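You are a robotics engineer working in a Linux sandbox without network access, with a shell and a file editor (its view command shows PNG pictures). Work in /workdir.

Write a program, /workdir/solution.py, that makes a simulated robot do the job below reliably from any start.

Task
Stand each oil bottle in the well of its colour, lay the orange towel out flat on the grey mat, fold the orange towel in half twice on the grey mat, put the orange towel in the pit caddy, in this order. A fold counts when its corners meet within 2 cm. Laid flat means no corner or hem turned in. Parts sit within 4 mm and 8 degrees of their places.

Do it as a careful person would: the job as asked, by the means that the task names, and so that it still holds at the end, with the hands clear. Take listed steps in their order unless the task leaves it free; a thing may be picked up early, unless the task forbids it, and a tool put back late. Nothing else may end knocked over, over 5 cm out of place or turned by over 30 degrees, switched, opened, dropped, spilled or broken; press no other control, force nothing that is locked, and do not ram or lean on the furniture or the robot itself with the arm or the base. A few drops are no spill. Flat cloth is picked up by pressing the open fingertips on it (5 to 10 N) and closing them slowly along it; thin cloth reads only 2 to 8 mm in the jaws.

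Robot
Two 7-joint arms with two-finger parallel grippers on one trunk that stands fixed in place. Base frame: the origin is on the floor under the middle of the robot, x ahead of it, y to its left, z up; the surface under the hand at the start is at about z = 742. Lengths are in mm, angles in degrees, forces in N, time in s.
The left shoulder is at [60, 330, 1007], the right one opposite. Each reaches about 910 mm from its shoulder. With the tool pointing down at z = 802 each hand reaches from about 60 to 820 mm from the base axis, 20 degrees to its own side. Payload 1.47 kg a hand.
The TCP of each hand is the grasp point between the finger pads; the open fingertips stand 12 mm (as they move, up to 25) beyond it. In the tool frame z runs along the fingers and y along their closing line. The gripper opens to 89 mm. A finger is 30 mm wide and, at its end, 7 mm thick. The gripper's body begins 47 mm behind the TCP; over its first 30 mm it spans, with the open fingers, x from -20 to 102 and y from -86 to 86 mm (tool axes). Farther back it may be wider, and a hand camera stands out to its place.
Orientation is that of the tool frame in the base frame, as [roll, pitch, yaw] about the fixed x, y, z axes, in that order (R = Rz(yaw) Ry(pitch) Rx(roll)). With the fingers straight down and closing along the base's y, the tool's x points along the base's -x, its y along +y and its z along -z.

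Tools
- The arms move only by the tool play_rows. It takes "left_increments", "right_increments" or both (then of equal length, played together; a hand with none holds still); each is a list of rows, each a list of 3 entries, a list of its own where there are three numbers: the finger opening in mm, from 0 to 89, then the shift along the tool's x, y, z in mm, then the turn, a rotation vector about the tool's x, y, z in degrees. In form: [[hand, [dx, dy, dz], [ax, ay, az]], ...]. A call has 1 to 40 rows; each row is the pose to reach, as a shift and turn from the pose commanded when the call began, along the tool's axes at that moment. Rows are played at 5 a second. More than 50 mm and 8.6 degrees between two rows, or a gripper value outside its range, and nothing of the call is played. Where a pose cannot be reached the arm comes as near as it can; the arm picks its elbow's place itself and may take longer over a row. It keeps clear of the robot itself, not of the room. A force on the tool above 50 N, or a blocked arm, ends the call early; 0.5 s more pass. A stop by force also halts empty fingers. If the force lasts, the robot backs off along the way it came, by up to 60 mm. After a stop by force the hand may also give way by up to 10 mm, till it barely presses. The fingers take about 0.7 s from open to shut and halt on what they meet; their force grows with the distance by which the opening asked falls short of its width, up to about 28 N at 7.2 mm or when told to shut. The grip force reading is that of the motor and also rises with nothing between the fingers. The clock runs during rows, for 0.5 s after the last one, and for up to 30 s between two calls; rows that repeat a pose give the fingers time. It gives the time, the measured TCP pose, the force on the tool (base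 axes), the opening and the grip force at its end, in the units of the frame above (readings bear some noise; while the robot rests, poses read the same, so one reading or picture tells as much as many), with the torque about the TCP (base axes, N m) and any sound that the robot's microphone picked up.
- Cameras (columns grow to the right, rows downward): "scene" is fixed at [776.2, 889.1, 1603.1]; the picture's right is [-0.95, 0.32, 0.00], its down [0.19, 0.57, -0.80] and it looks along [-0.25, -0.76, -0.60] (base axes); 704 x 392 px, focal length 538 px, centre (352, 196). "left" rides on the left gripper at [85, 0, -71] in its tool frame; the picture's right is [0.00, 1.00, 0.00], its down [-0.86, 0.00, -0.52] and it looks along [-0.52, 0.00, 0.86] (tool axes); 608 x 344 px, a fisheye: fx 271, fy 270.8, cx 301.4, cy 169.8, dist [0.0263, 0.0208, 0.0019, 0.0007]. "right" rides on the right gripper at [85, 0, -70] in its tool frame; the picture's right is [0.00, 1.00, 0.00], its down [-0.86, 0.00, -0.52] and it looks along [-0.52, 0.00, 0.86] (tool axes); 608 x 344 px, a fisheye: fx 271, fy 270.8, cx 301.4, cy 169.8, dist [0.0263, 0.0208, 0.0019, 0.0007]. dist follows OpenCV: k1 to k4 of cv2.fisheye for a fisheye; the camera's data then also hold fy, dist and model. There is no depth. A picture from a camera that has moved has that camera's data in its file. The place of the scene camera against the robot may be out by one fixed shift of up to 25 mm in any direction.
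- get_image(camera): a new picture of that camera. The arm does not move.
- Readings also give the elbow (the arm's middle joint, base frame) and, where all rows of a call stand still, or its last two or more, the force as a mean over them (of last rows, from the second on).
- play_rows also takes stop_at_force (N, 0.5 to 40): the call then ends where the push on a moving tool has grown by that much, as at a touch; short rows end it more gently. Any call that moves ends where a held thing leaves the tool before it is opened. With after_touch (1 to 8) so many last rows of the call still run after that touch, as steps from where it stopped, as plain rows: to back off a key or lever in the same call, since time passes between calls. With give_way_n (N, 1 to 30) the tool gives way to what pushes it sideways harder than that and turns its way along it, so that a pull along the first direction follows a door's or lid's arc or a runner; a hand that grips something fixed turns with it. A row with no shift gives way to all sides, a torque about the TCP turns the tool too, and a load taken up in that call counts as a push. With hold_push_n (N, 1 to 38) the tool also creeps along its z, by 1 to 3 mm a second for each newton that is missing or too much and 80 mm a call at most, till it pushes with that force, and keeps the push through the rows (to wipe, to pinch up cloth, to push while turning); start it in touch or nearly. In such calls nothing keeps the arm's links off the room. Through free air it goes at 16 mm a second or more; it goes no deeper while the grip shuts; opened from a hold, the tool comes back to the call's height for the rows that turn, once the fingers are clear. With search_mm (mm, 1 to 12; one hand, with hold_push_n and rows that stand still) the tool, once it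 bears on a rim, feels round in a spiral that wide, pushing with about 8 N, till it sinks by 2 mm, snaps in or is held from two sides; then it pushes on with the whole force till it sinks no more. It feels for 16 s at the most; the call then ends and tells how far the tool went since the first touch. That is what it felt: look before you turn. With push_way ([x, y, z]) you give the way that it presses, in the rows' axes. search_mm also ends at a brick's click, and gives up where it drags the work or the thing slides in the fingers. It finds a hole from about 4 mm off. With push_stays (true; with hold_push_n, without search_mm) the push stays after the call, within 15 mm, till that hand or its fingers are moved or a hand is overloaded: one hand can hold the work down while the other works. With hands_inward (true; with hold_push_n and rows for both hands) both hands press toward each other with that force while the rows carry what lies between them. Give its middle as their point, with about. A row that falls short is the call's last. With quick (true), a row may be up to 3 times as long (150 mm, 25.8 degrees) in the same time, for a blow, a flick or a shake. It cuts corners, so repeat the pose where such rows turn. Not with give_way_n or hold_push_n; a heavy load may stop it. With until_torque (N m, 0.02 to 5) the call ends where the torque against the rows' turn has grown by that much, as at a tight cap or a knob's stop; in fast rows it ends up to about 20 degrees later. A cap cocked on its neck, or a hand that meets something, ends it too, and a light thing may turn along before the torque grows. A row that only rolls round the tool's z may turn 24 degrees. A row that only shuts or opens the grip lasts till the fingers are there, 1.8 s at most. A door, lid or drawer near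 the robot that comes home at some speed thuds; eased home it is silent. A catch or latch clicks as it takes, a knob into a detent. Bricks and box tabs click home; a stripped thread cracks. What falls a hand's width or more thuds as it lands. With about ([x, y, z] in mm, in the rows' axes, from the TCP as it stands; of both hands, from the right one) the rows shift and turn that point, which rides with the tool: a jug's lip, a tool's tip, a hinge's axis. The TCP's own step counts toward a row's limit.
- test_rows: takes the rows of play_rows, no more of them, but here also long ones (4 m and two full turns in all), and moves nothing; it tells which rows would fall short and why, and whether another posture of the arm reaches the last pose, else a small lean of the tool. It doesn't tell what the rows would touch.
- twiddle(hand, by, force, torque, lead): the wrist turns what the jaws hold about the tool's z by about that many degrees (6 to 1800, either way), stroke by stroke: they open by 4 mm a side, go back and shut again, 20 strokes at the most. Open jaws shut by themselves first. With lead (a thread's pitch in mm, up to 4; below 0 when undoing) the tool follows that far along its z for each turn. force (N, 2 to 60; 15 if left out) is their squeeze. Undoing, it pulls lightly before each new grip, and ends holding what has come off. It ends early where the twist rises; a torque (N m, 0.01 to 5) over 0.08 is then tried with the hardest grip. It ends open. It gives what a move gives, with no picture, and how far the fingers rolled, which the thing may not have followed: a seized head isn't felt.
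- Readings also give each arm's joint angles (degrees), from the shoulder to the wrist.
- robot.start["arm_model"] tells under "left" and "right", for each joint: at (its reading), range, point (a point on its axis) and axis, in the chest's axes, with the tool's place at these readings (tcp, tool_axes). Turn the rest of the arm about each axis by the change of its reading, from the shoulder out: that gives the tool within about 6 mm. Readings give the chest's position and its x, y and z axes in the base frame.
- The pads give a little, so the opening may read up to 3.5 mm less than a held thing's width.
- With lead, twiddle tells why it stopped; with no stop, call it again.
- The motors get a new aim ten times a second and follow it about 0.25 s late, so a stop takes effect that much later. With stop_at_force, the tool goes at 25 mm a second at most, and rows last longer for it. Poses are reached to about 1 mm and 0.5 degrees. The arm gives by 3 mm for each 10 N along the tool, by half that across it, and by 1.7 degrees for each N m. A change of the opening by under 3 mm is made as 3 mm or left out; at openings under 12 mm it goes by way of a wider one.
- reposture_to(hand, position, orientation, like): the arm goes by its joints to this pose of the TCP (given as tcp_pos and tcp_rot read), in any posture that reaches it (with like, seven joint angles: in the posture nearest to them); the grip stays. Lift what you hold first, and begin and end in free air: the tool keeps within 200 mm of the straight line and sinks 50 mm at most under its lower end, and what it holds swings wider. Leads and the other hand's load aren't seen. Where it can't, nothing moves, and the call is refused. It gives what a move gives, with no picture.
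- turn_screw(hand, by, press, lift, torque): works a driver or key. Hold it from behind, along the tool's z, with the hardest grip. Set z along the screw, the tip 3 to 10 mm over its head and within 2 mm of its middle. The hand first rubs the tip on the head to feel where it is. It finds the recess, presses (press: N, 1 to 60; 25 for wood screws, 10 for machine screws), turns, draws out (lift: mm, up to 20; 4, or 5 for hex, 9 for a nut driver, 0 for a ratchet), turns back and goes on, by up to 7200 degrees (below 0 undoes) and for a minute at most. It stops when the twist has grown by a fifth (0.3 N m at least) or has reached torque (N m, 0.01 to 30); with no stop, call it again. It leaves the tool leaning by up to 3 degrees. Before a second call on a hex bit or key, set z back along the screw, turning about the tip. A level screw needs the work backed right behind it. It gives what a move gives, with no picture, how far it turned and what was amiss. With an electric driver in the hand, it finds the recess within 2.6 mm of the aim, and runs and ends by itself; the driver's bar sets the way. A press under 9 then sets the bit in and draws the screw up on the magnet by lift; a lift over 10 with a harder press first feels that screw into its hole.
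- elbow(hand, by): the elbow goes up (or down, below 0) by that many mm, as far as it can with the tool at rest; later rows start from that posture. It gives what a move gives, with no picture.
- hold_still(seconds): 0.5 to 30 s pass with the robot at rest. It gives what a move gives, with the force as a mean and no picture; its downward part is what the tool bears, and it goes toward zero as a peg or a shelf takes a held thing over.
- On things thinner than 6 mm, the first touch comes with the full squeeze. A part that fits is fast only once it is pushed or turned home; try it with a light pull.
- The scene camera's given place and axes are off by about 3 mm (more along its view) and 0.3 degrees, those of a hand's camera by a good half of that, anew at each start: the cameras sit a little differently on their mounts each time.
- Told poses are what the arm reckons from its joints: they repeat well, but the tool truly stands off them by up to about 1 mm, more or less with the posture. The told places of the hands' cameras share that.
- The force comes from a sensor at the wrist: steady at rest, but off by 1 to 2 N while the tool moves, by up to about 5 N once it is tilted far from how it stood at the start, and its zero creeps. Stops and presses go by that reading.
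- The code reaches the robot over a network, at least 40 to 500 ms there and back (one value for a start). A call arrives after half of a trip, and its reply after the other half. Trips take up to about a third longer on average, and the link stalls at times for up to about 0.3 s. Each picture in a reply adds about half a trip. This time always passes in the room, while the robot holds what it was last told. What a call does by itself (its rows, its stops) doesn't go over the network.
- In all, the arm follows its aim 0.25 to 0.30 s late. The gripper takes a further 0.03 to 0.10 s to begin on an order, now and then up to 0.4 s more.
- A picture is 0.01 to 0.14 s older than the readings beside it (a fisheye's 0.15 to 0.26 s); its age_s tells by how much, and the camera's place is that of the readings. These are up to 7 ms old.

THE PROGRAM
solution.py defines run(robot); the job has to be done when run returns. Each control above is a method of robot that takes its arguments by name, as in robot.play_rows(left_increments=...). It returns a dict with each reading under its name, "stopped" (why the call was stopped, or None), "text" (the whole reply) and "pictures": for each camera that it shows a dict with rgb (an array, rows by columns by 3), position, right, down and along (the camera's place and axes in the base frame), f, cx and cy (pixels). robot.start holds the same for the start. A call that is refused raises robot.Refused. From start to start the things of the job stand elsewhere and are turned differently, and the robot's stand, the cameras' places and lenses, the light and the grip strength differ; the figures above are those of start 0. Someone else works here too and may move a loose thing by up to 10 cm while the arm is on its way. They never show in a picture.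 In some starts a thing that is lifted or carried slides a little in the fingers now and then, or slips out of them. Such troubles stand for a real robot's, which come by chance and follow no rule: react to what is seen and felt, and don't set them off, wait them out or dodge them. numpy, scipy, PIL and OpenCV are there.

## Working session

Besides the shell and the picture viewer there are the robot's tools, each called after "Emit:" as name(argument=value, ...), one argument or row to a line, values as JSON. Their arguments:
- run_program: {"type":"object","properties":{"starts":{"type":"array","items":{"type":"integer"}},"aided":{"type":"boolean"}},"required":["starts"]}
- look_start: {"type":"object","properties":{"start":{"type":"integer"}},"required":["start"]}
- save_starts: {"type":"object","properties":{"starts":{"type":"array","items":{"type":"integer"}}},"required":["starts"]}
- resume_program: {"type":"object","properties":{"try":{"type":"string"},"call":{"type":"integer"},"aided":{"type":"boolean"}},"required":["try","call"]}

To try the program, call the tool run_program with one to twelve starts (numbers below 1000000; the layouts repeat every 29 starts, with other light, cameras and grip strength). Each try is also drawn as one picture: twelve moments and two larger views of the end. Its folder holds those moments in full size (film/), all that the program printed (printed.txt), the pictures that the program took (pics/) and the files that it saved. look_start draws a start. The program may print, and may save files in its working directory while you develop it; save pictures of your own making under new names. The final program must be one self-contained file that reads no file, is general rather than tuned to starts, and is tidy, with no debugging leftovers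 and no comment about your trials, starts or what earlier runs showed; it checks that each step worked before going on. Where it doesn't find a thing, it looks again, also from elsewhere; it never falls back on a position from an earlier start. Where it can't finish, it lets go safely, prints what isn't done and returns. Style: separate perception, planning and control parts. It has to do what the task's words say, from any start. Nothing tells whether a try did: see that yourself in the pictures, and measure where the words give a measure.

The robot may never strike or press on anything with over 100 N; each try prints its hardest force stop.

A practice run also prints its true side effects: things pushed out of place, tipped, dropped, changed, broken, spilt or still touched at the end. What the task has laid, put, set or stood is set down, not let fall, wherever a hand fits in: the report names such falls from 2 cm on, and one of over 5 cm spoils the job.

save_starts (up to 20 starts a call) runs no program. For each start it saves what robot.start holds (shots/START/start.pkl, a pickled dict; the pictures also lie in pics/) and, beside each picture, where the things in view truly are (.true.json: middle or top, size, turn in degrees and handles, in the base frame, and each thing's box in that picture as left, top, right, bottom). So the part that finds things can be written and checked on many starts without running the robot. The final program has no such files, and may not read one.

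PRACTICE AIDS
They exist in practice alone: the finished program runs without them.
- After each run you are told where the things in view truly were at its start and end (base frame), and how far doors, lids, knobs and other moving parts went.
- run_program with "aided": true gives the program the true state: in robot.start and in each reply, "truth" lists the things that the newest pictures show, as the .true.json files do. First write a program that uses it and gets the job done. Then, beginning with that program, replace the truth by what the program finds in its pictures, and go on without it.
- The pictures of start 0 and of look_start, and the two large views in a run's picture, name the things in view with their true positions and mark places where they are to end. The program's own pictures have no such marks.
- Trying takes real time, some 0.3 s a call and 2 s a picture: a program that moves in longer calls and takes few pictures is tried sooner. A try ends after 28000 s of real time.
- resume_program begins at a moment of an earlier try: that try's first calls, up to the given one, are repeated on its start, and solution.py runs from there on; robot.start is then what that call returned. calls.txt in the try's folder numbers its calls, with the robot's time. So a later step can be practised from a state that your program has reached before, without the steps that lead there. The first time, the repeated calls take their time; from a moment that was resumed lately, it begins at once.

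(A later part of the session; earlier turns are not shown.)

View /workdir/runs/091_start751518/film.png

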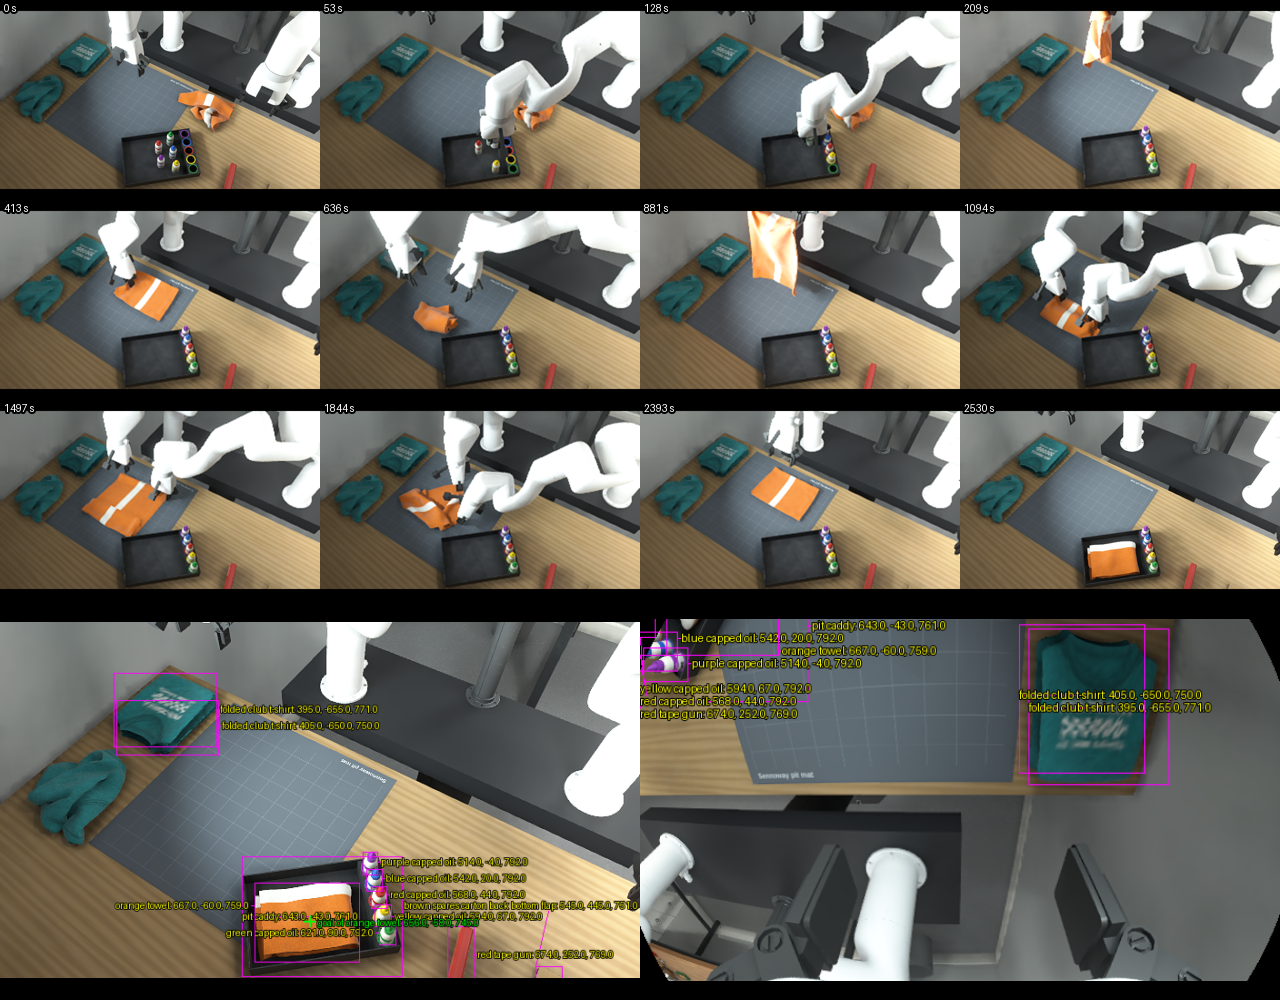

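View /workdir/runs/091_start555555/film.png

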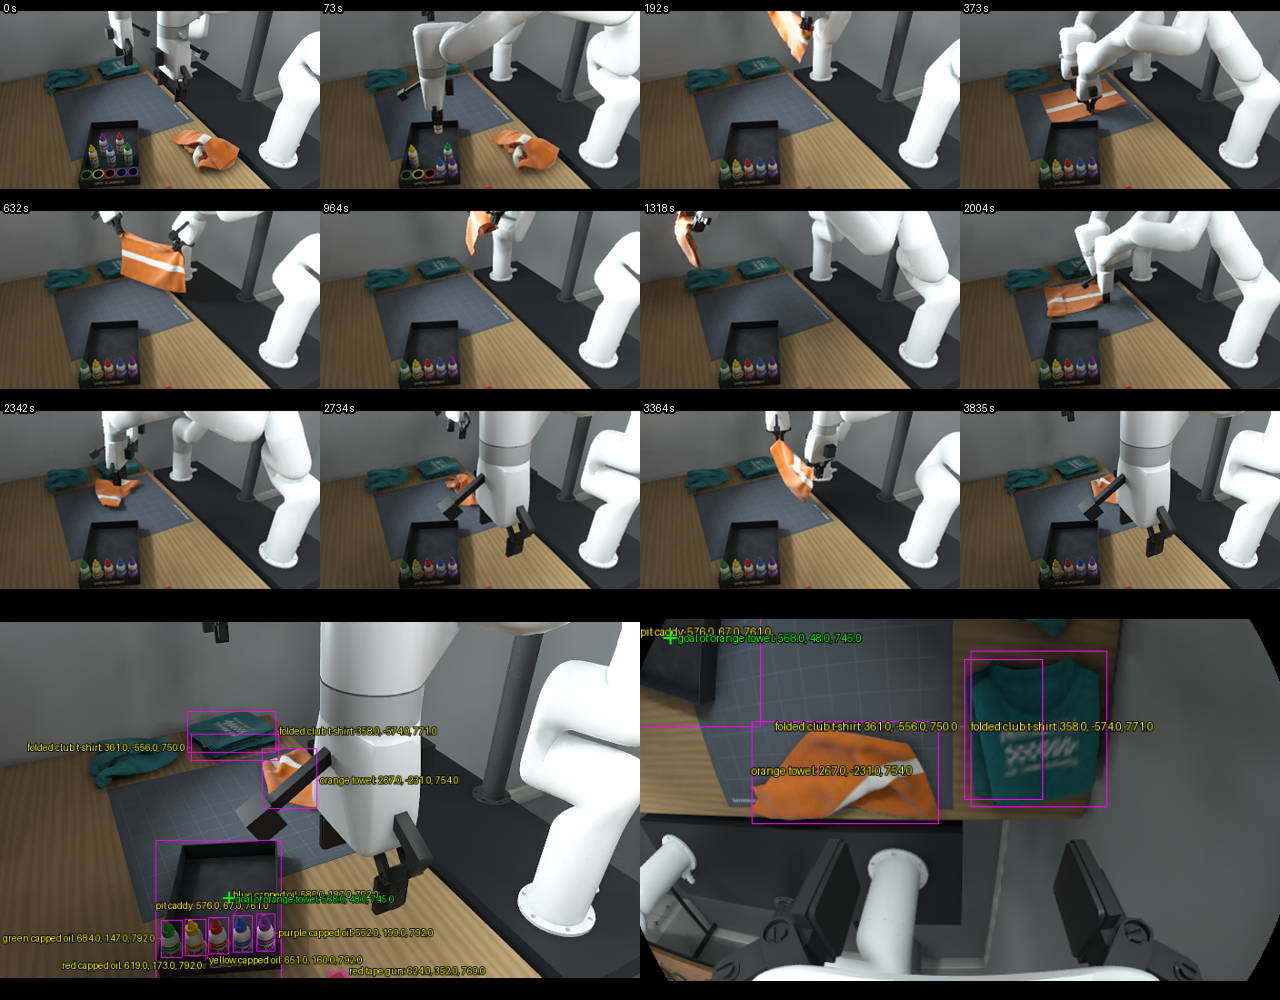

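```bash
cd /workdir && ls runs/091_start751518/pics | grep png | tail -25; ls runs/091_start555555/pics | grep png | wc -l; cat mont.py; cat src/c_plan2.py
```

```text
557_right.png
580_right.png
605_right.png
609_right.png
637_right.png
661_right.png
683_right.png
706_right.png
728_right.png
751_right.png
768_right.png
770_right.png
787_right.png
792_left.png
800_right.png
826_right.png
854_right.png
876_right.png
898_right.png
916_right.png
918_right.png
934_right.png
939_left.png
947_right.png
973_right.png
108
import sys,cv2,numpy as np
def mont(ims,cols,out,scale=1.0):
    h=max(i.shape[0] for i in ims); w=max(i.shape[1] for i in ims)
    l=[]
    for i in ims:
        c=np.zeros((h,w,3),np.uint8); c[:i.shape[0],:i.shape[1]]=i; l.append(c)
    while len(l)%cols: l.append(np.zeros((h,w,3),np.uint8))
    m=np.vstack([np.hstack(l[i:i+cols]) for i in range(0,len(l),cols)])
    if scale!=1: m=cv2.resize(m,None,fx=scale,fy=scale,interpolation=cv2.INTER_CUBIC if scale>1 else cv2.INTER_AREA)
    cv2.imwrite(out,m)
if __name__=='__main__':
    cols=int(sys.argv[1]); sc=float(sys.argv[2]); ims=[]
    for f in sys.argv[3:]:
        im=cv2.imread(f); cv2.putText(im,f.split('/')[-1][:-4],(5,18),0,0.55,(0,255,255),1,cv2.LINE_AA); ims.append(im)
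    mont(ims,cols,'/workdir/pics/m.png',sc)


# ---------------------------------------------------------------------------- clearances

Room = namedtuple("Room", "caddy mat")


def balls(hand, pose):
    """Centres and radii of balls that cover a hand, its wrist and its forearm."""
    finger = pose.grip / 2 + 2.0
    shape = np.array([[0, -finger, 5, 16], [0, finger, 5, 16], [0, -finger - 6, -28, 20],
                      [0, finger + 6, -28, 20], [0, -62, -66, 25], [0, 62, -66, 25],
                      [0, 0, -72, 32], [45, 0, -72, 27], [82, 0, -72, 26], [0, 0, -135, 50],
                      [0, 0, -190, 50], [0, 0, -WRIST_TO_TCP, 60]], float)
    centres = pose.pos + rotation(pose).apply(shape[:, :3])
    back = [*-way(bearing(hand, centres[-1])), 0.35]
    forearm = centres[-1] + np.outer([76, 150, 225, 300], back)
    return np.vstack([centres, forearm]), np.append(shape[:, 3], [62.0] * 4)


def gap_between(poses):
    """The clearance between the two arms."""
    (a, a_radii), (b, b_radii) = (balls(hand, poses[hand]) for hand in HANDS)
    return float((np.linalg.norm(a[:, None] - b, axis=2) - a_radii[:, None] - b_radii).min())


def gap_to_room(caddy, hand, pose):
    """The clearance from an arm to the caddy and its bottles, and from all but the fingers to the table."""
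    centres, radii = balls(hand, pose)
    offsets = (centres[:, :2] - caddy.middle) @ np.transpose([caddy.inward, caddy.row])
    to_walls = np.abs(offsets - [WELLS_TO_MIDDLE, 0.0]) - np.array(CADDY_SIZE) / 2
    to_bottles = np.abs(offsets) - [BOTTLE_RADIUS, 2 * WELL_PITCH + BOTTLE_RADIUS]
    gaps = [np.linalg.norm(np.column_stack([level, centres[:, 2] - top]).clip(0), axis=1) - radii
            for level, top in ((to_walls, RIM + 4.0), (to_bottles, FLOOR + BOTTLE_HEIGHT))]
    return float(min(np.min(gaps), (centres[:, 2] - radii)[4:].min() - TABLE))


def least_gap(start, legs):
    """The least clearance between the arms on their way through poses."""
    poses, gaps = dict(start), []
    for leg in legs:
        gaps += [gap_between({h: blend(h, poses[h], leg.get(h, poses[h]), share) for h in HANDS})
                 for share in np.linspace(0.125, 1.0, 8)]
        poses.update(leg)
    return min(gaps)


def plan_travel(now, goals):
    """Legs that take the hands to their goals through free air without meeting each other."""
    ends = {**now, **goals}
    singly = [[{hand: goals[hand]} for hand in order if hand in goals] for order in (HANDS, HANDS[::-1])]
    aside = [[{a: rest_pose(a)}, {b: ends[b]}] + ([{a: goals[a]}] if a in goals else [])
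             for a, b in (HANDS, HANDS[::-1]) if b in goals]
    apart = [[{hand: rest_pose(hand) for hand in HANDS}, goals]]
    options = [[goals]] + singly + aside + apart
    wanted = min(40.0, gap_between(now) - 1.0, gap_between(ends) - 1.0 if len(goals) == 2 else 40.0)
    return max(options, key=lambda legs: min(least_gap(now, legs), wanted))


def awkwardness(room, hand, pose):
    """The cost of a pose; over 10 where the arm can't take it or would come near something.

    The farther the robot stands from the table, the less room its elbows have behind it.
    """
    too_near = max(225.0, -room.mat.depth(np.zeros(2)) - 60.0) - norm(wrist_of(hand, pose)[0][:2])
    return (norm(pose.lean) / 25.0 + (abs(roll(hand, pose)) / 150.0) ** 4
            + max(abs(roll(hand, pose)) - 145.0, 0.0) + max(too_near, 0.0) + max(too_near / 60.0 + 1.0, 0.0)
            + max(stretch(hand, pose) - FULL_STRETCH, 0.0)
            + 2.0 * max(12.0 - gap_to_room(room.caddy, hand, pose), 0.0)
            + 2.0 * max(RIGHT_LIMIT + 16.0 - room.mat.side(balls(hand, pose)[0][:2, :2]).min(), 0.0))


# --------------------------------------------------------------------- spreading the towel

class Pinch(namedtuple("Pinch", "pose slide")):
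    """The open hand on the cloth, and the way that it slides while it shuts."""

    def shut(self, pressed):
        """Poses that shut the hand, given the one in which its open fingers press on the cloth."""
        return [shifted(pressed, self.slide)._replace(grip=0.0)]


class EdgePinch(namedtuple("EdgePinch", "pose inward grip")):
    """The inner finger stands still on the cloth while the outer one sweeps the edge up against it,
    to the opening `grip`. The hand leans further meanwhile, which keeps the outer finger on the mat."""

    def shut(self, pressed):
        def half_gap(tilt, gap):
            level, upward = gap / 2 * way(tilt)
            return np.array([*(level * self.inward), upward])

        tilt = pressed.lean @ self.inward
        inner, lean = fingertip(pressed) + half_gap(tilt, pressed.grip), pressed.lean + SCOOP * self.inward
        return [by_fingertip(Pose(inner - half_gap(tilt + SCOOP, gap), pressed.yaw, lean, grip))
                for gap, grip in ((pressed.grip / 2, pressed.grip / 2), (9.0, self.grip))]


Hold = namedtuple("Hold", "places span stale")
Hold.__doc__ = "Where the hands let go, how far apart, and for how many rounds the towel has opened no more."


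class Pair(namedtuple("Pair", "yaws span out slant")):
    """Two hands whose fingertips hold the towel `span` apart, across the heading `out`.

    `yaws` gives the yaw of each against that heading; they lean toward each other by `slant`.
    """

    def at(self, middle, z):
        left = left_of(way(self.out))
        return {hand: within_reach(hand, pose_at(middle + side * self.span / 2 * left, z,
                                                 self.out + self.yaws[hand], 0.0, -side * self.slant * left))
                for hand, side in zip(HANDS, (1.0, -1.0))}


def pair_of(poses, slant=0.0):
    across = (fingertip(poses["left"]) - fingertip(poses["right"]))[:2]
    out = heading(across) - 90.0
    return Pair({hand: wrap(pose.yaw - out) for hand, pose in poses.items()}, norm(across), out, slant)


def middle_of(poses):
    return np.mean([fingertip(pose)[:2] for pose in poses.values()], axis=0)


def pinch_at(hand, xy, yaw, opening, slide=(0.0, 0.0), pitch=0.0):
    """A pinch with both fingertips on the table: for reach, it may only tip about its closing line."""
    outward = np.sign(way(yaw) @ way(bearing(hand, xy)))
    for extra in range(0, 31, 2):
        tilt = np.clip(pitch + outward * extra, -30.0, 30.0)
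        pose = by_fingertip(pose_at(xy + np.clip(0.6 * tilt, -7.0, 7.0) * way(yaw), TABLE, yaw,
                                    opening, tilt * way(yaw)))
        if stretch(hand, pose) < EASY_STRETCH:
            break
    return Pinch(pose, np.array(slide, float))


def approach(pinches):
    """The poses from which the hands come down on the cloth."""
    return {hand: drawn_in(hand, shifted(pinch.pose, z=150.0)) for hand, pinch in pinches.items()}


def clear_side(room, front, length, width):
    """How far to the left of the mat's middle the towel can lie, clear of the caddy."""
    wells = np.array([room.caddy.well(colour) for colour in room.caddy.order])
    for side in np.arange(200.0 - width / 2, width / 2 - 240.0, -5.0):
        hem = np.linspace(*(room.mat.place(front + depth, side + width / 2) for depth in (0.0, length)), 20)
        if (min(room.caddy.distance(xy) for xy in hem) > 30.0
                and np.linalg.norm(hem[:14, None] - wells, axis=2).min() > 90.0):
            break
    return float(side)


def plan_lift(mat, poses, slant):
    """Legs that lift the towel with both hands and bring it over the front of the mat."""
    middle, front = middle_of(poses), mat.place(110.0, 0.0)
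    raised = {hand: drawn_in(hand, shifted(pose, z=170.0)._replace(grip=0.0)) for hand, pose in poses.items()}
    square = pair_of(poses, slant)._replace(out=heading(mat.out))
    return [raised, square.at((middle + front) / 2, CARRY), square.at(front, CARRY)]


def can_lift(mat, pinches, slant):
    """Whether both hands can pinch, lift and lay without meeting or winding a wrist round."""
    poses = {hand: pinch.pose for hand, pinch in pinches.items()}
    if gap_between(poses) < 18.0:
        return False
    legs = [poses] + plan_lift(mat, poses, slant)
    legs.append(pair_of(legs[-1], slant).at(mat.place(300.0, -40.0), TABLE + 30.0))
    rolls = np.array([[roll(hand, leg[hand]) for hand in HANDS] for leg in legs])
    return (np.abs(rolls).max() < 148.0 and np.abs(np.diff(rolls, axis=0)).max() < 150.0
            and least_gap(approach(pinches), legs) > 18.0)


def straddles(room, hand, tip, inset):
    """Ways in which a hand can take a tip of the towel between its fingers, with their costs."""
    xy, opening = tip.xy + inset * tip.inward, 38.0 + inset
    for _ in range(12):
        fingers = xy + np.outer([-0.5, 0.5], opening * left_of(tip.inward))
        if room.mat.depth(fingers).min() < -12.0 or room.mat.side(fingers).min() < RIGHT_LIMIT + 20.0:
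            xy, opening = xy + 3.0 * tip.inward, min(opening + 5.0, 86.0)
    moved = norm(xy - tip.xy) - inset
    options = [(abs(skew) / 50.0, pinch_at(hand, xy, heading(tip.inward) + turn + skew, opening, pitch=pitch))
               for turn, skew, pitch in product((0.0, 180.0), (0.0, 30.0, -30.0), (0.0, 20.0, -20.0))]
    return [(cost + moved / 20.0 + awkwardness(room, hand, pinch.pose), pinch) for cost, pinch in options]


def hem_pinches(room, hand, tip, along):
    """Ways in which a hand can gather a square corner along one of its hems, with their costs."""
    inward = left_of(along) * np.sign(left_of(along) @ tip.inward)
    xy = tip.xy + 11.0 * inward + 19.0 * along
    if not (85.0 < tip.angle < 118.0 and 0.5 < along @ tip.inward < 0.87 and room.mat.depth(tip.xy) > -12.0):
        return []
    options = [pinch_at(hand, xy, heading(inward) + turn, 42.0, 16.0 * along, pitch)
               for turn, pitch in product((0.0, 180.0), (0.0, 13.0, -13.0, 24.0, -24.0))]
    return [(awkwardness(room, hand, pinch.pose), pinch) for pinch in options]


def doubt(tip):
    """True corners are mostly sharp, and the stripe runs far from them."""
    return max(tip.angle - 108.0, 0.0) / 8.0 + 2.0 * np.clip((60.0 - tip.to_stripe) / 30.0, 0.0, 1.0)


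def promise(edge, lengthwise):
    """What holding an edge by its ends is worth: a short hem most, part of a long hem least."""
    straight = np.clip((0.25 - edge.bulge / edge.length) / 0.15, 0.0, 1.0)
    worth = (1.5 * straight * (edge.length < 395.0) - max(220.0 - edge.length, 0.0) / 30.0
             + min(edge.length, 300.0) / 200.0 - 2.0 * lengthwise * (edge.length < 330.0))
    if edge.stripe_off is not None and edge.length < 290.0:
        worth += 3.0 * (np.clip((80.0 - abs(edge.stripe_off)) / 35.0, 0.0, 1.0) * (0.5 + 0.5 * straight)
                        * np.clip((50.0 - edge.stripe_slant) / 20.0, 0.0, 1.0))
    return worth


def repetition(last, left, right):
    """The cost of taking the towel once more in the way that has just led nowhere."""
    if last is None:
        return 0.0
    again = sum(np.linalg.norm(last.places - tip.xy, axis=1).min() < 75.0 for tip in (left, right))
    return 5.0 * (last.span > WIDE_HOLD and norm(left.xy - right.xy) > WIDE_HOLD) + 2.5 * last.stale * (again == 2)


def plan_tips(room, cloth, inset, last):
    """Pinches for both hands on the two most promising tips that they can take together."""
    tips, plans = cloth.tips(), []
    known = {(hand, tip.index): straddles(room, hand, tip, inset) for hand in HANDS for tip in tips}
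    for left, right in permutations(tips, 2):
        across = left.xy - right.xy
        if norm(across) < 125.0 or unit(across) @ room.mat.left < -0.35:
            continue
        options = [[(cost + 0.8, pinch) for cost, pinch in known[hand, tip.index]]
                   + hem_pinches(room, hand, tip, along)
                   for hand, tip, along in (("left", left, -unit(across)), ("right", right, unit(across)))]
        base = (doubt(left) + doubt(right) + repetition(last, left, right)
                - promise(cloth.edge(left, right), cloth.lengthwise(left.xy, right.xy)))
        base += 0.7 * (left_of(across) @ (left.inward + right.inward) > 0.0)
        plans += [(base + 0.4 * (cost + more), {"left": a, "right": b})
                  for (cost, a), (more, b) in product(*options) if max(cost, more) < 6.0]
    for cost, plan in sorted(plans, key=lambda entry: entry[0])[:3000]:
        if can_lift(room.mat, plan, TRAIL_SLANT):
            dbg('tips',[(r1(t.xy),round(t.angle)) for t in tips],round(cost,1))
            return plan
    return None


def plan_tip(room, cloth, inset):
    """A pinch for one hand on the likeliest corner."""
    options = [(doubt(tip) + cost + (hand == "left"), {hand: pinch}) for tip in cloth.tips() for hand in HANDS
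               for cost, pinch in straddles(room, hand, tip, inset)]
    options += [(6.0 + awkwardness(room, hand, pinch.pose), {hand: pinch}) for hand in HANDS
                for pinch in (pinch_at(hand, cloth.middle, yaw, 60.0) for yaw in range(0, 360, 45))]
    resting = {hand: rest_pose(hand) for hand in HANDS}
    return min(options, key=lambda entry: entry[0] + max(30.0 - gap_between({**resting, **approach(entry[1])}), 0.0))[1]


def plan_hem(room, cloth):
    """Pinches on the corners of a short hem that lies flat and doesn't face away from the robot."""
    for left, right in permutations(cloth.tips(), 2):
        edge, across = cloth.edge(left, right), unit(left.xy - right.xy)
        if (edge.stripe_off is None or not 222.0 < edge.length < 270.0 or edge.bulge > 12.0
                or abs(edge.stripe_off) > 28.0 or edge.stripe_slant > 8.0 or across @ room.mat.left < -0.3
                or left_of(across) @ left.inward > 0.0):
            continue
        options = hem_pinches(room, "left", left, -across), hem_pinches(room, "right", right, across)
        plans = [(cost + more, {"left": a, "right": b}) for (cost, a), (more, b) in product(*options)]
        for cost, plan in sorted(plans, key=lambda entry: entry[0]):
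            if cost < 6.0 and can_lift(room.mat, plan, 0.0):
                return plan
    return None


def plan_trail(room, pair):
    """Legs that draw the hanging towel away from the robot, so that its free end trails.

    A wide hold is laid askew, which turns one of the short hems toward the robot.
    """
    mat, low, options = room.mat, TABLE + 25.0, []
    hang = min(TOWEL_LENGTH * TOWEL_WIDTH / (pair.span + 45.0), TOWEL_LENGTH) - 15.0
    skew = TRAIL_SKEW if pair.span > WIDE_HOLD else 0.0
    for less, depth, side in product((0.0, 30.0, 60.0), (310.0, 285.0, 260.0), range(30, -101, -15)):
        laying = pair._replace(span=min(pair.span, 370.0) - less * (skew > 0.0), out=heading(mat.out) + skew)
        poses = laying.at(mat.place(depth, side), low)
        left, right = (fingertip(poses[hand])[:2] for hand in HANDS)
        faults = [-215.0 - mat.side(right), 55.0 - room.caddy.distance(left), norm(poses["left"].lean) - 42.0,
                  18.0 - gap_between(poses)]
        faults += [10.0 - gap_to_room(room.caddy, hand, pose._replace(grip=60.0)) for hand, pose in poses.items()]
        options.append((max(0.0, *faults), len(options), laying, depth, side))
        if not options[-1][0]:
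            break
    fault, _, laying, depth, side = min(options)
    first, touch = 15.0 + laying.span / 2 * np.sin(np.radians(skew)), TABLE + hang
    travel = depth - first
    half = max(touch - 0.4 * travel, low + 0.45 * (touch - low))
    stops = [(first - 25.0, CARRY), (first - 25.0, min(touch + 45.0, CARRY)), (first, touch + 10.0),
             (first + 0.55 * travel, half), (depth, max(half - 0.55 * travel, low + 10.0)), (depth, low + fault)]
    return [laying.at(mat.place(depth, side), z) for depth, z in stops]


def plan_lay(room, pair, length, width):
    """Legs that lay the towel flat toward the robot, and where its middle comes to lie."""
    front = FRONT if length > width else FRONT - 20.0
    side = clear_side(room, front, length, width)
    stops = ((length + 13.0, CARRY - TABLE), (length + 13.0, length - 2.0), (length - 69.0, length - 95.0),
             (105.0, 93.0), (15.0, 19.0), (-10.0, 5.0))
    return ([pair.at(room.mat.place(front + depth, side), TABLE + z) for depth, z in stops],
            room.mat.place(front + length / 2, side))


def aside_pose(mat, hand):
    """Where a hand waits while the other one draws the towel across the mat."""
    rest = rest_pose(hand)
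    return rest if hand == "left" else shifted(rest, min(WALL - mat.side(rest.pos[:2]), 0.0) * mat.left)


def plan_draw(mat, hand, pose):
    """Legs in which one hand lifts the towel and draws it out along the front of the mat."""
    toward, middle = (-1.0, 45.0) if hand == "right" else (1.0, 50.0)
    stops = [(pose.pos[:2], max(pose.pos[2], TABLE + 200.0)), (mat.place(80.0, middle - 170.0 * toward), CARRY + 20.0),
             (mat.place(100.0, middle + 160.0 * toward), TABLE + 95.0),
             (mat.place(100.0, middle + 170.0 * toward), TABLE + 25.0)]
    wrist = np.clip(roll(hand, pose), -120.0, 120.0)
    return [{hand: within_reach(hand, pose_at(xy, z, bearing(hand, xy) + wrist, 0.0))} for xy, z in stops]
```

```bash
cd /workdir && ls runs/091_start751518/pics/*.png | sort -t/ -k4 -n | tail -9; python3 mont.py 3 1.0 $(ls runs/091_start751518/pics/*.png | sort -t/ -k4 -n | tail -9); cp pics/m.png pics/a.png; ls runs/091_start555555/pics/*.png | sort -t/ -k4 -n | sed 's/.*\///' | tr '\n' ' '; grep -v play_rows runs/091_start555555/calls.txt | grep -v get_image | grep -v hold_still | tr '\n' ';'
```

```text
runs/091_start751518/pics/1075_right.png
runs/091_start751518/pics/1093_right.png
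runs/091_start751518/pics/1095_right.png
runs/091_start751518/pics/1111_right.png
runs/091_start751518/pics/1116_left.png
runs/091_start751518/pics/1128_left.png
runs/091_start751518/pics/1151_left.png
runs/091_start751518/pics/1155_left.png
runs/091_start751518/pics/1157_left.png
000_left.png 000_right.png 000_scene.png 005_left.png 007_left.png 010_left.png 018_left.png 021_left.png 029_left.png 037_left.png 040_left.png 049_left.png 057_left.png 061_left.png 069_left.png 077_left.png 081_left.png 090_left.png 097_left.png 101_left.png 108_left.png 113_right.png 119_left.png 152_right.png 181_right.png 212_right.png 215_right.png 218_right.png 220_right.png 242_right.png 245_right.png 265_right.png 273_left.png 286_left.png 311_left.png 314_left.png 323_left.png 344_right.png 375_right.png 403_right.png 431_right.png 451_right.png 453_right.png 471_right.png 478_left.png 487_right.png 516_right.png 542_right.png 571_right.png 602_right.png 628_right.png 657_right.png 676_right.png 678_right.png 688_right.png 716_right.png 743_right.png 770_right.png 795_right.png 823_right.png 844_right.png 848_right.png 868_right.png 875_left.png 883_right.png 913_right.png 941_right.png 971_right.png 999_right.png 1024_right.png 1052_right.png 1072_right.png 1075_right.png 1093_right.png 1100_left.png 1108_right.png 1136_right.png 1165_right.png 1198_right.png 1224_right.png 1250_right.png 1276_right.png 1304_right.png 1330_right.png 1356_right.png 1380_right.png 1393_right.png 1421_right.png 1423_right.png 1436_right.png 1463_right.png 1488_right.png 1491_right.png 1505_right.png 1533_right.png 1565_right.png 1569_right.png 1597_right.png 1624_right.png 1649_right.png 1684_right.png 1710_right.png 1734_right.png 1762_right.png 1789_right.png 1812_right.png 1841_right.png 1853_right.png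 1 3.4 s reposture_to;2 7.2 s reposture_to;89 146.2 s reposture_to;93 152.1 s reposture_to;94 153.6 s reposture_to;120 215.2 s reposture_to;121 217.7 s reposture_to;146 274.5 s reposture_to;176 338.8 s reposture_to;179 345.2 s reposture_to;200 401.6 s reposture_to;203 404.8 s reposture_to;207 409.6 s reposture_to;222 438.2 s reposture_to;228 445.4 s reposture_to;272 542.3 s reposture_to;273 543.5 s reposture_to;275 547.7 s reposture_to;294 592.4 s reposture_to;295 593.7 s reposture_to;312 629.8 s elbow;324 651.6 s reposture_to;350 705.1 s reposture_to;421 852.0 s reposture_to;427 863.7 s reposture_to;430 870.2 s reposture_to;449 909.9 s reposture_to;458 932.0 s reposture_to;511 1048.8 s reposture_to;534 1093.9 s elbow;541 1111.7 s reposture_to;566 1163.9 s reposture_to;594 1220.3 s reposture_to;621 1279.6 s reposture_to;624 1285.1 s reposture_to;676 1392.0 s reposture_to;677 1393.4 s reposture_to;775 1606.8 s reposture_to;776 1608.0 s reposture_to;779 1611.2 s reposture_to;780 1612.4 s reposture_to;784 1616.6 s reposture_to;799 1646.9 s reposture_to;805 1654.4 s reposture_to;811 1666.6 s reposture_to;814 1673.2 s reposture_to;825 1702.2 s elbow;832 1713.1 s elbow;842 1735.2 s reposture_to;843 1736.5 s reposture_to;871 1802.6 s reposture_to;900 1868.5 s reposture_to;927 1925.8 s reposture_to;952 1984.7 s reposture_to;999 2090.8 s reposture_to;1002 2094.0 s reposture_to;1025 2131.6 s reposture_to;1031 2143.3 s reposture_to;1034 2149.2 s reposture_to;1045 2174.7 s elbow;1051 2184.8 s elbow;1062 2208.8 s reposture_to;1080 2243.5 s reposture_to;1089 2265.2 s reposture_to;1090 2266.5 s reposture_to;1105 2299.9 s elbow;1108 2304.2 s elbow;1122 2335.9 s reposture_to;1123 2337.5 s reposture_to;1174 2457.2 s reposture_to;1199 2521.7 s reposture_to;1226 2576.0 s reposture_to;1227 2577.6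 s reposture_to;1252 2632.0 s reposture_to;1277 2685.1 s reposture_to;1278 2687.1 s reposture_to;1301 2737.2 s reposture_to;1342 2830.9 s reposture_to;1383 2923.8 s reposture_to;1408 2987.7 s reposture_to;1411 2991.0 s reposture_to;1425 3028.8 s reposture_to;1442 3076.5 s reposture_to;1451 3099.2 s reposture_to;1452 3101.8 s reposture_to;1463 3126.5 s elbow;1483 3164.2 s reposture_to;1484 3166.2 s reposture_to;1487 3169.8 s reposture_to;1488 3171.0 s reposture_to;1514 3230.6 s reposture_to;1515 3232.0 s reposture_to;1528 3259.1 s elbow;1567 3334.8 s reposture_to;1578 3364.5 s elbow;1588 3380.7 s elbow;1591 3385.2 s elbow;1594 3388.6 s elbow;1601 3405.1 s reposture_to;1627 3463.1 s reposture_to;1678 3568.6 s reposture_to;1704 3627.5 s reposture_to;1705 3629.0 s reposture_to;1728 3675.6 s reposture_to;1755 3738.0 s reposture_to;1756 3739.6 s reposture_to;1795 3835.0 s reposture_to;
```

View /workdir/pics/a.png

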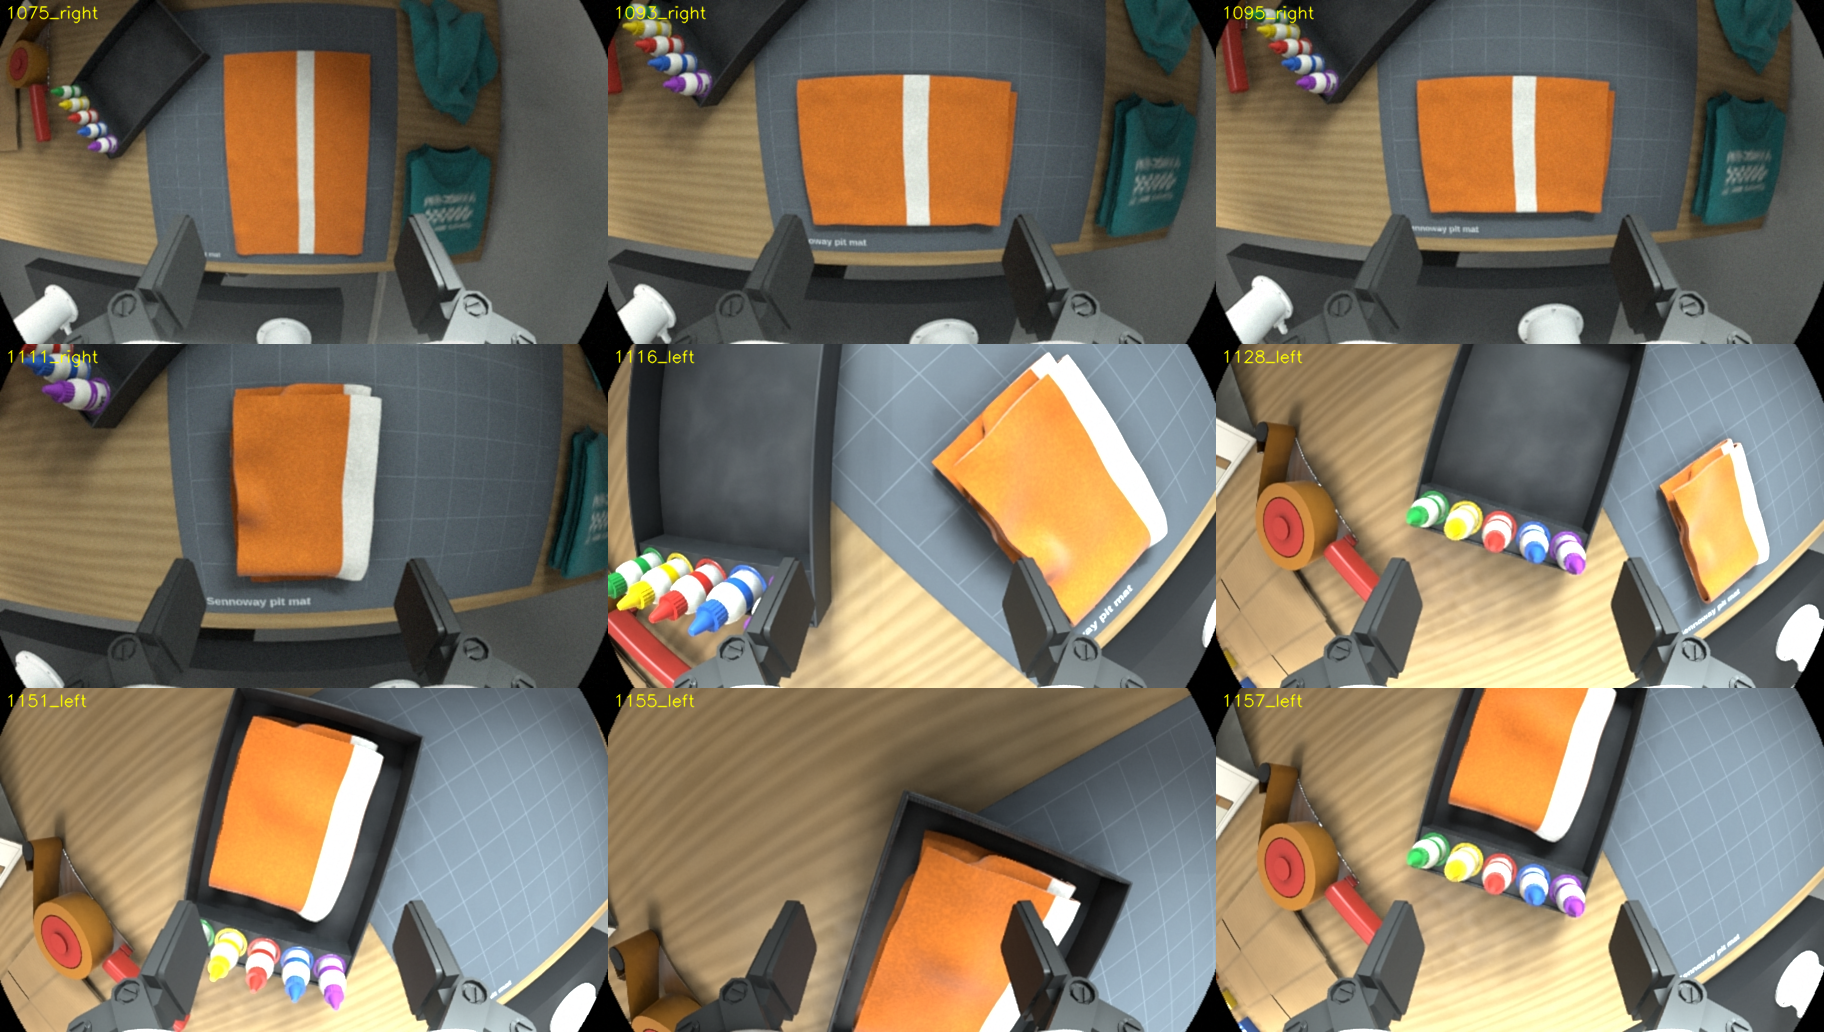

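```bash
cd /workdir && python3 mont.py 6 0.52 $(ls runs/091_start555555/pics/*.png | sort -t/ -k4 -n | tail -36); cp pics/m.png pics/a.png; grep -h "FEEL " runs/08[5-9]*/printed.txt runs/090*/printed.txt | head -0; for d in runs/08[0-9]_* runs/090_*; do f=$(grep -h "FEEL " $d/printed.txt 2>/dev/null | awk '{for(i=1;i<=NF;i++) if($i=="FEEL") printf "%s ", $(i+1)}'); [ -n "$f" ] && echo "$(basename $d): $f"; done; cat src/c_plan3.py
```

```text
# ----------------------------------------------------------------------- folding the towel

def lies_ready(room, cloth):
    """Whether the flat towel lies lengthwise on the mat, where the hands can fold it."""
    box = cloth.box(room.mat.out)
    return (box.depth > box.width and box.out @ room.mat.out > 0.97 and room.mat.margin(cloth.outline) > 3.0
            and plan_halving(room, cloth) is not None)


def plan_halving(room, cloth):
    """Pinches that raise a ridge across the middle of the flat towel."""
    box = cloth.box(room.mat.out)
    corners = cloth.corners(box)
    middle = corners.mean(0) + RIDGE_BEYOND * box.out
    across = unit(3.0 * unit(corners[3] - corners[2]) + left_of(box.out))
    yaw = heading(sum(cloth.side(middle, side * across)[1] * side for side in (1.0, -1.0))) + 90.0 - RIDGE_SKEW
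    options = []
    for hand, side in zip(HANDS, (1.0, -1.0)):
        xy = middle + side * (cloth.side(middle, side * across)[0] - 22.0) * across
        pinches = (pinch_at(hand, xy, yaw + turn, 44.0) for turn in (0.0, 180.0))
        options.append([(awkwardness(room, hand, pinch.pose), pinch) for pinch in pinches])
    plans = [(cost + more, {"left": a, "right": b}) for (cost, a), (more, b) in product(*options)
             if max(cost, more) < 6.0 and gap_between({"left": a.pose, "right": b.pose}) > 18.0]
    return min(plans, key=lambda entry: entry[0])[1] if plans else None


def plan_doubling(room, poses):
    """Legs that lift the ridge till both halves hang, and legs that lay them down together.

    In the bend of the second fold the inner layer gains on the outer one. The ridge is pinched a
    little askew, and the left hand leans as the halves touch down: both shift the upper half to
    the left, and so share out that gain.
    """
    mat, pair, (far, side) = room.mat, pair_of(poses), packet_place(room)
    legs = []
    for depth, z, share in ((200.0, 198.0, 1.0), (160.0, 153.0, 1.0), (100.0, 98.0, 0.7),
                            (20.0, 25.0, 0.2), (0.0, 8.0, 0.0)):
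        legs.append({hand: within_reach(hand, pose_at(
            mat.place(far - PACKET[0] + 15.0 + depth, side + sign * pair.span / 2), TABLE + z,
            heading(mat.out) + pair.yaws[hand], 0.0, share * lean * mat.out))
            for hand, sign, lean in zip(HANDS, (1.0, -1.0), DOUBLING_LEANS)})
    return [pair.at(middle_of(poses), TABLE + 208.0), legs[0]], legs[1:]


def edge_pinch(xy, inward, bite, grip, turn, tilt, tip=0.0):
    """A pinch on all layers of an edge, with one finger beside it and one `bite` inside it.
    The hand leans inward by `tilt`, and along the edge by `tip`."""
    opening, lean = bite + BESIDE, tilt * inward + tip * left_of(inward)
    pose = pose_at(xy + (bite - opening / 2) * inward, TABLE, heading(inward) + turn, opening, lean)
    return EdgePinch(by_fingertip(pose), inward, grip)


def plan_turnover(corners):
    """The right hand's pinch on the doubled towel's right edge, and the legs that roll that edge
    over till its far corner lies on the left one.

    The hand stays low and leans far: the curved cloth is stiff enough to carry its corners.
    """
    near_left, near_right, far_right, far_left = corners
    out, bite = unit(far_right - near_right), 52.0
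    over = left_of(out)
    start = far_right + MARGIN * over - PACKET[0] / 2 * out
    skew = 0.66 * (far_left - far_right) @ out + 6.4
    end = ((near_left + far_left) / 2 - start) @ over + 0.23 * skew + 4.3 - bite
    pinch = edge_pinch(start, over, bite, 0.0, -90.0, 8.0)
    stops = ((bite + 4.0, 22.0, 10.0), (bite + 8.0, 40.0, 45.0), (bite + 30.0, 52.0, 62.0), (bite + 70.0, 58.0, 62.0),
             (end - 70.0, 54.0, 58.0), (end - 20.0, 44.0, 48.0), (end, 32.0, 42.0))
    return pinch, [{"right": by_fingertip(pose_at(start + along * (over + skew / end * out), TABLE + z,
                                                  pinch.pose.yaw, pinch.grip, -lean * over))} for along, z, lean in stops]


def plan_release(pose, opening):
    """Poses in which a leaning hand raises its upper finger and draws the lower one from under an edge."""
    aside = -unit(pose.lean)
    closing = rotation(pose).apply([0.0, 1.0, 0.0])
    opened = pose._replace(pos=pose.pos + (opening / 2 - 6.0) * np.sign(closing[2]) * closing, grip=opening)
    return [opened, shifted(opened, 40.0 * aside, 14.0)]


def corner_pinch(room, corner, out):
    """The left hand's pinch on the packet's far edge, next to the place where the four corners meet."""
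    pinches = (edge_pinch(corner - 31.0 * left_of(out), -out, CORNER_BITE, GENTLE, turn, 11.0, tip)
               for turn, tip in product((90.0, -90.0), (0.0, 4.0, 8.0)))
    turn = heading(room.caddy.inward) - heading(out)

    def cost(pinch):
        stowed = pose_at(room.caddy.tray + 50.0 * room.caddy.inward, TABLE, pinch.pose.yaw + turn, 0.0)
        poses = [pinch.pose] + pinch.shut(shifted(pinch.pose, z=6.0))
        return (max(awkwardness(room, "left", pose) for pose in poses) + abs(pinch.pose.lean @ left_of(out)) / 4.0
                + max(abs(roll("left", stowed)) - 135.0, 0.0) / 10.0)

    return min(((cost(pinch), pinch) for pinch in pinches), key=lambda entry: entry[0])


def plan_feel(room, corner, out, back):
    """The pose in which the left hand's shut fingertips would reach the mat through the packet."""
    yaw = corner_pinch(room, corner, out)[1].pose.yaw
    return within_reach("left", pose_at(corner - back * out - 32.0 * left_of(out), TABLE, yaw, 0.0))


def packet_place(room):
    """Depth and side of a place for the doubled towel's far edge at which the hands have room to
    fold it again and to pick it up."""
    mat = room.mat

    def cost(place):
        far, side = place
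        doubled = Box(mat.place(far - PACKET[0] / 2, side), mat.out, PACKET[0], TOWEL_WIDTH + 6.0)
        pinch, legs = plan_turnover(doubled.corners)
        folding = [pinch.pose] + [leg["right"] for leg in legs[-3:]] + plan_release(legs[-1]["right"], 30.0)
        folding += [pose_at(mat.place(far - PACKET[0] + 15.0, side - 105.0), TABLE + 30.0, 0.0, 0.0)]
        taking = corner_pinch(room, mat.place(far + 6.0, side + TOWEL_WIDTH / 2 + 15.0), mat.out)[0]
        return (max(awkwardness(room, "right", pose) for pose in folding) + taking
                + abs(side - 40.0) / 100.0 + abs(FRONT + PACKET[0] - far) / 100.0)

    sides = np.arange(clear_side(room, FRONT, PACKET[0] + 30.0, TOWEL_WIDTH + 20.0), -96.0, -10.0)
    return min(product(PACKET[0] + FRONT + np.array([0.0, -22.0, 22.0]), sides), key=cost)


# ----------------------------------------------------------------------- stowing the towel

def over_packet(grip, out, turn, stops):
    """Legs of the left hand between the packet's middle and the place of the corner that it holds."""
    return [{"left": within_reach("left", pose_at(grip - back * way(heading(out) + 20.0), TABLE + z,
                                                  heading(-out) + turn, GENTLE, -lean * out))} for back, z, lean in stops]


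def plan_raising(grip, out, turn):
    """Legs that peel the packet off the mat, till it hangs higher than the bottles."""
    return over_packet(grip, out, turn, ((10.0, 70.0, 19.0), (50.0, 135.0, 14.0), (110.0, 240.0, 0.0),
                                         (110.0, 335.0, 0.0)))


def plan_lowering(grip, out, turn):
    """Legs that lay the hanging packet down, with the hand ending just over a place."""
    return over_packet(grip, out, turn, ((110.0, 335.0, 0.0), (125.0, 202.0, 0.0), (122.0, 177.0, 0.0),
                                         (88.0, 120.0, 0.0), (45.0, 72.0, 0.0), (12.0, 36.0, 0.0), (0.0, 24.0, 0.0)))


def plan_fetch(caddy, cloth):
    """A pinch for the left hand on a towel that lies in the tray, clear of the walls and the bottles."""
    axes = np.array([caddy.inward, left_of(caddy.inward)])
    inside = cloth.outline + 45.0 * np.array([unit(cloth.middle - xy) for xy in cloth.outline])
    offsets = (inside - caddy.tray) @ axes.T
    best = offsets[np.linalg.norm(offsets - [60.0, 30.0], axis=1).argmin()]
    xy = caddy.tray + np.clip(best, [-10.0, -45.0], [70.0, 45.0]) @ axes
    pinches = (pinch_at("left", xy, heading(caddy.inward) + turn, 36.0) for turn in (0.0, 90.0, -90.0, 180.0))
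    return {"left": min(pinches, key=lambda pinch: abs(roll("left", pinch.pose)))}
```

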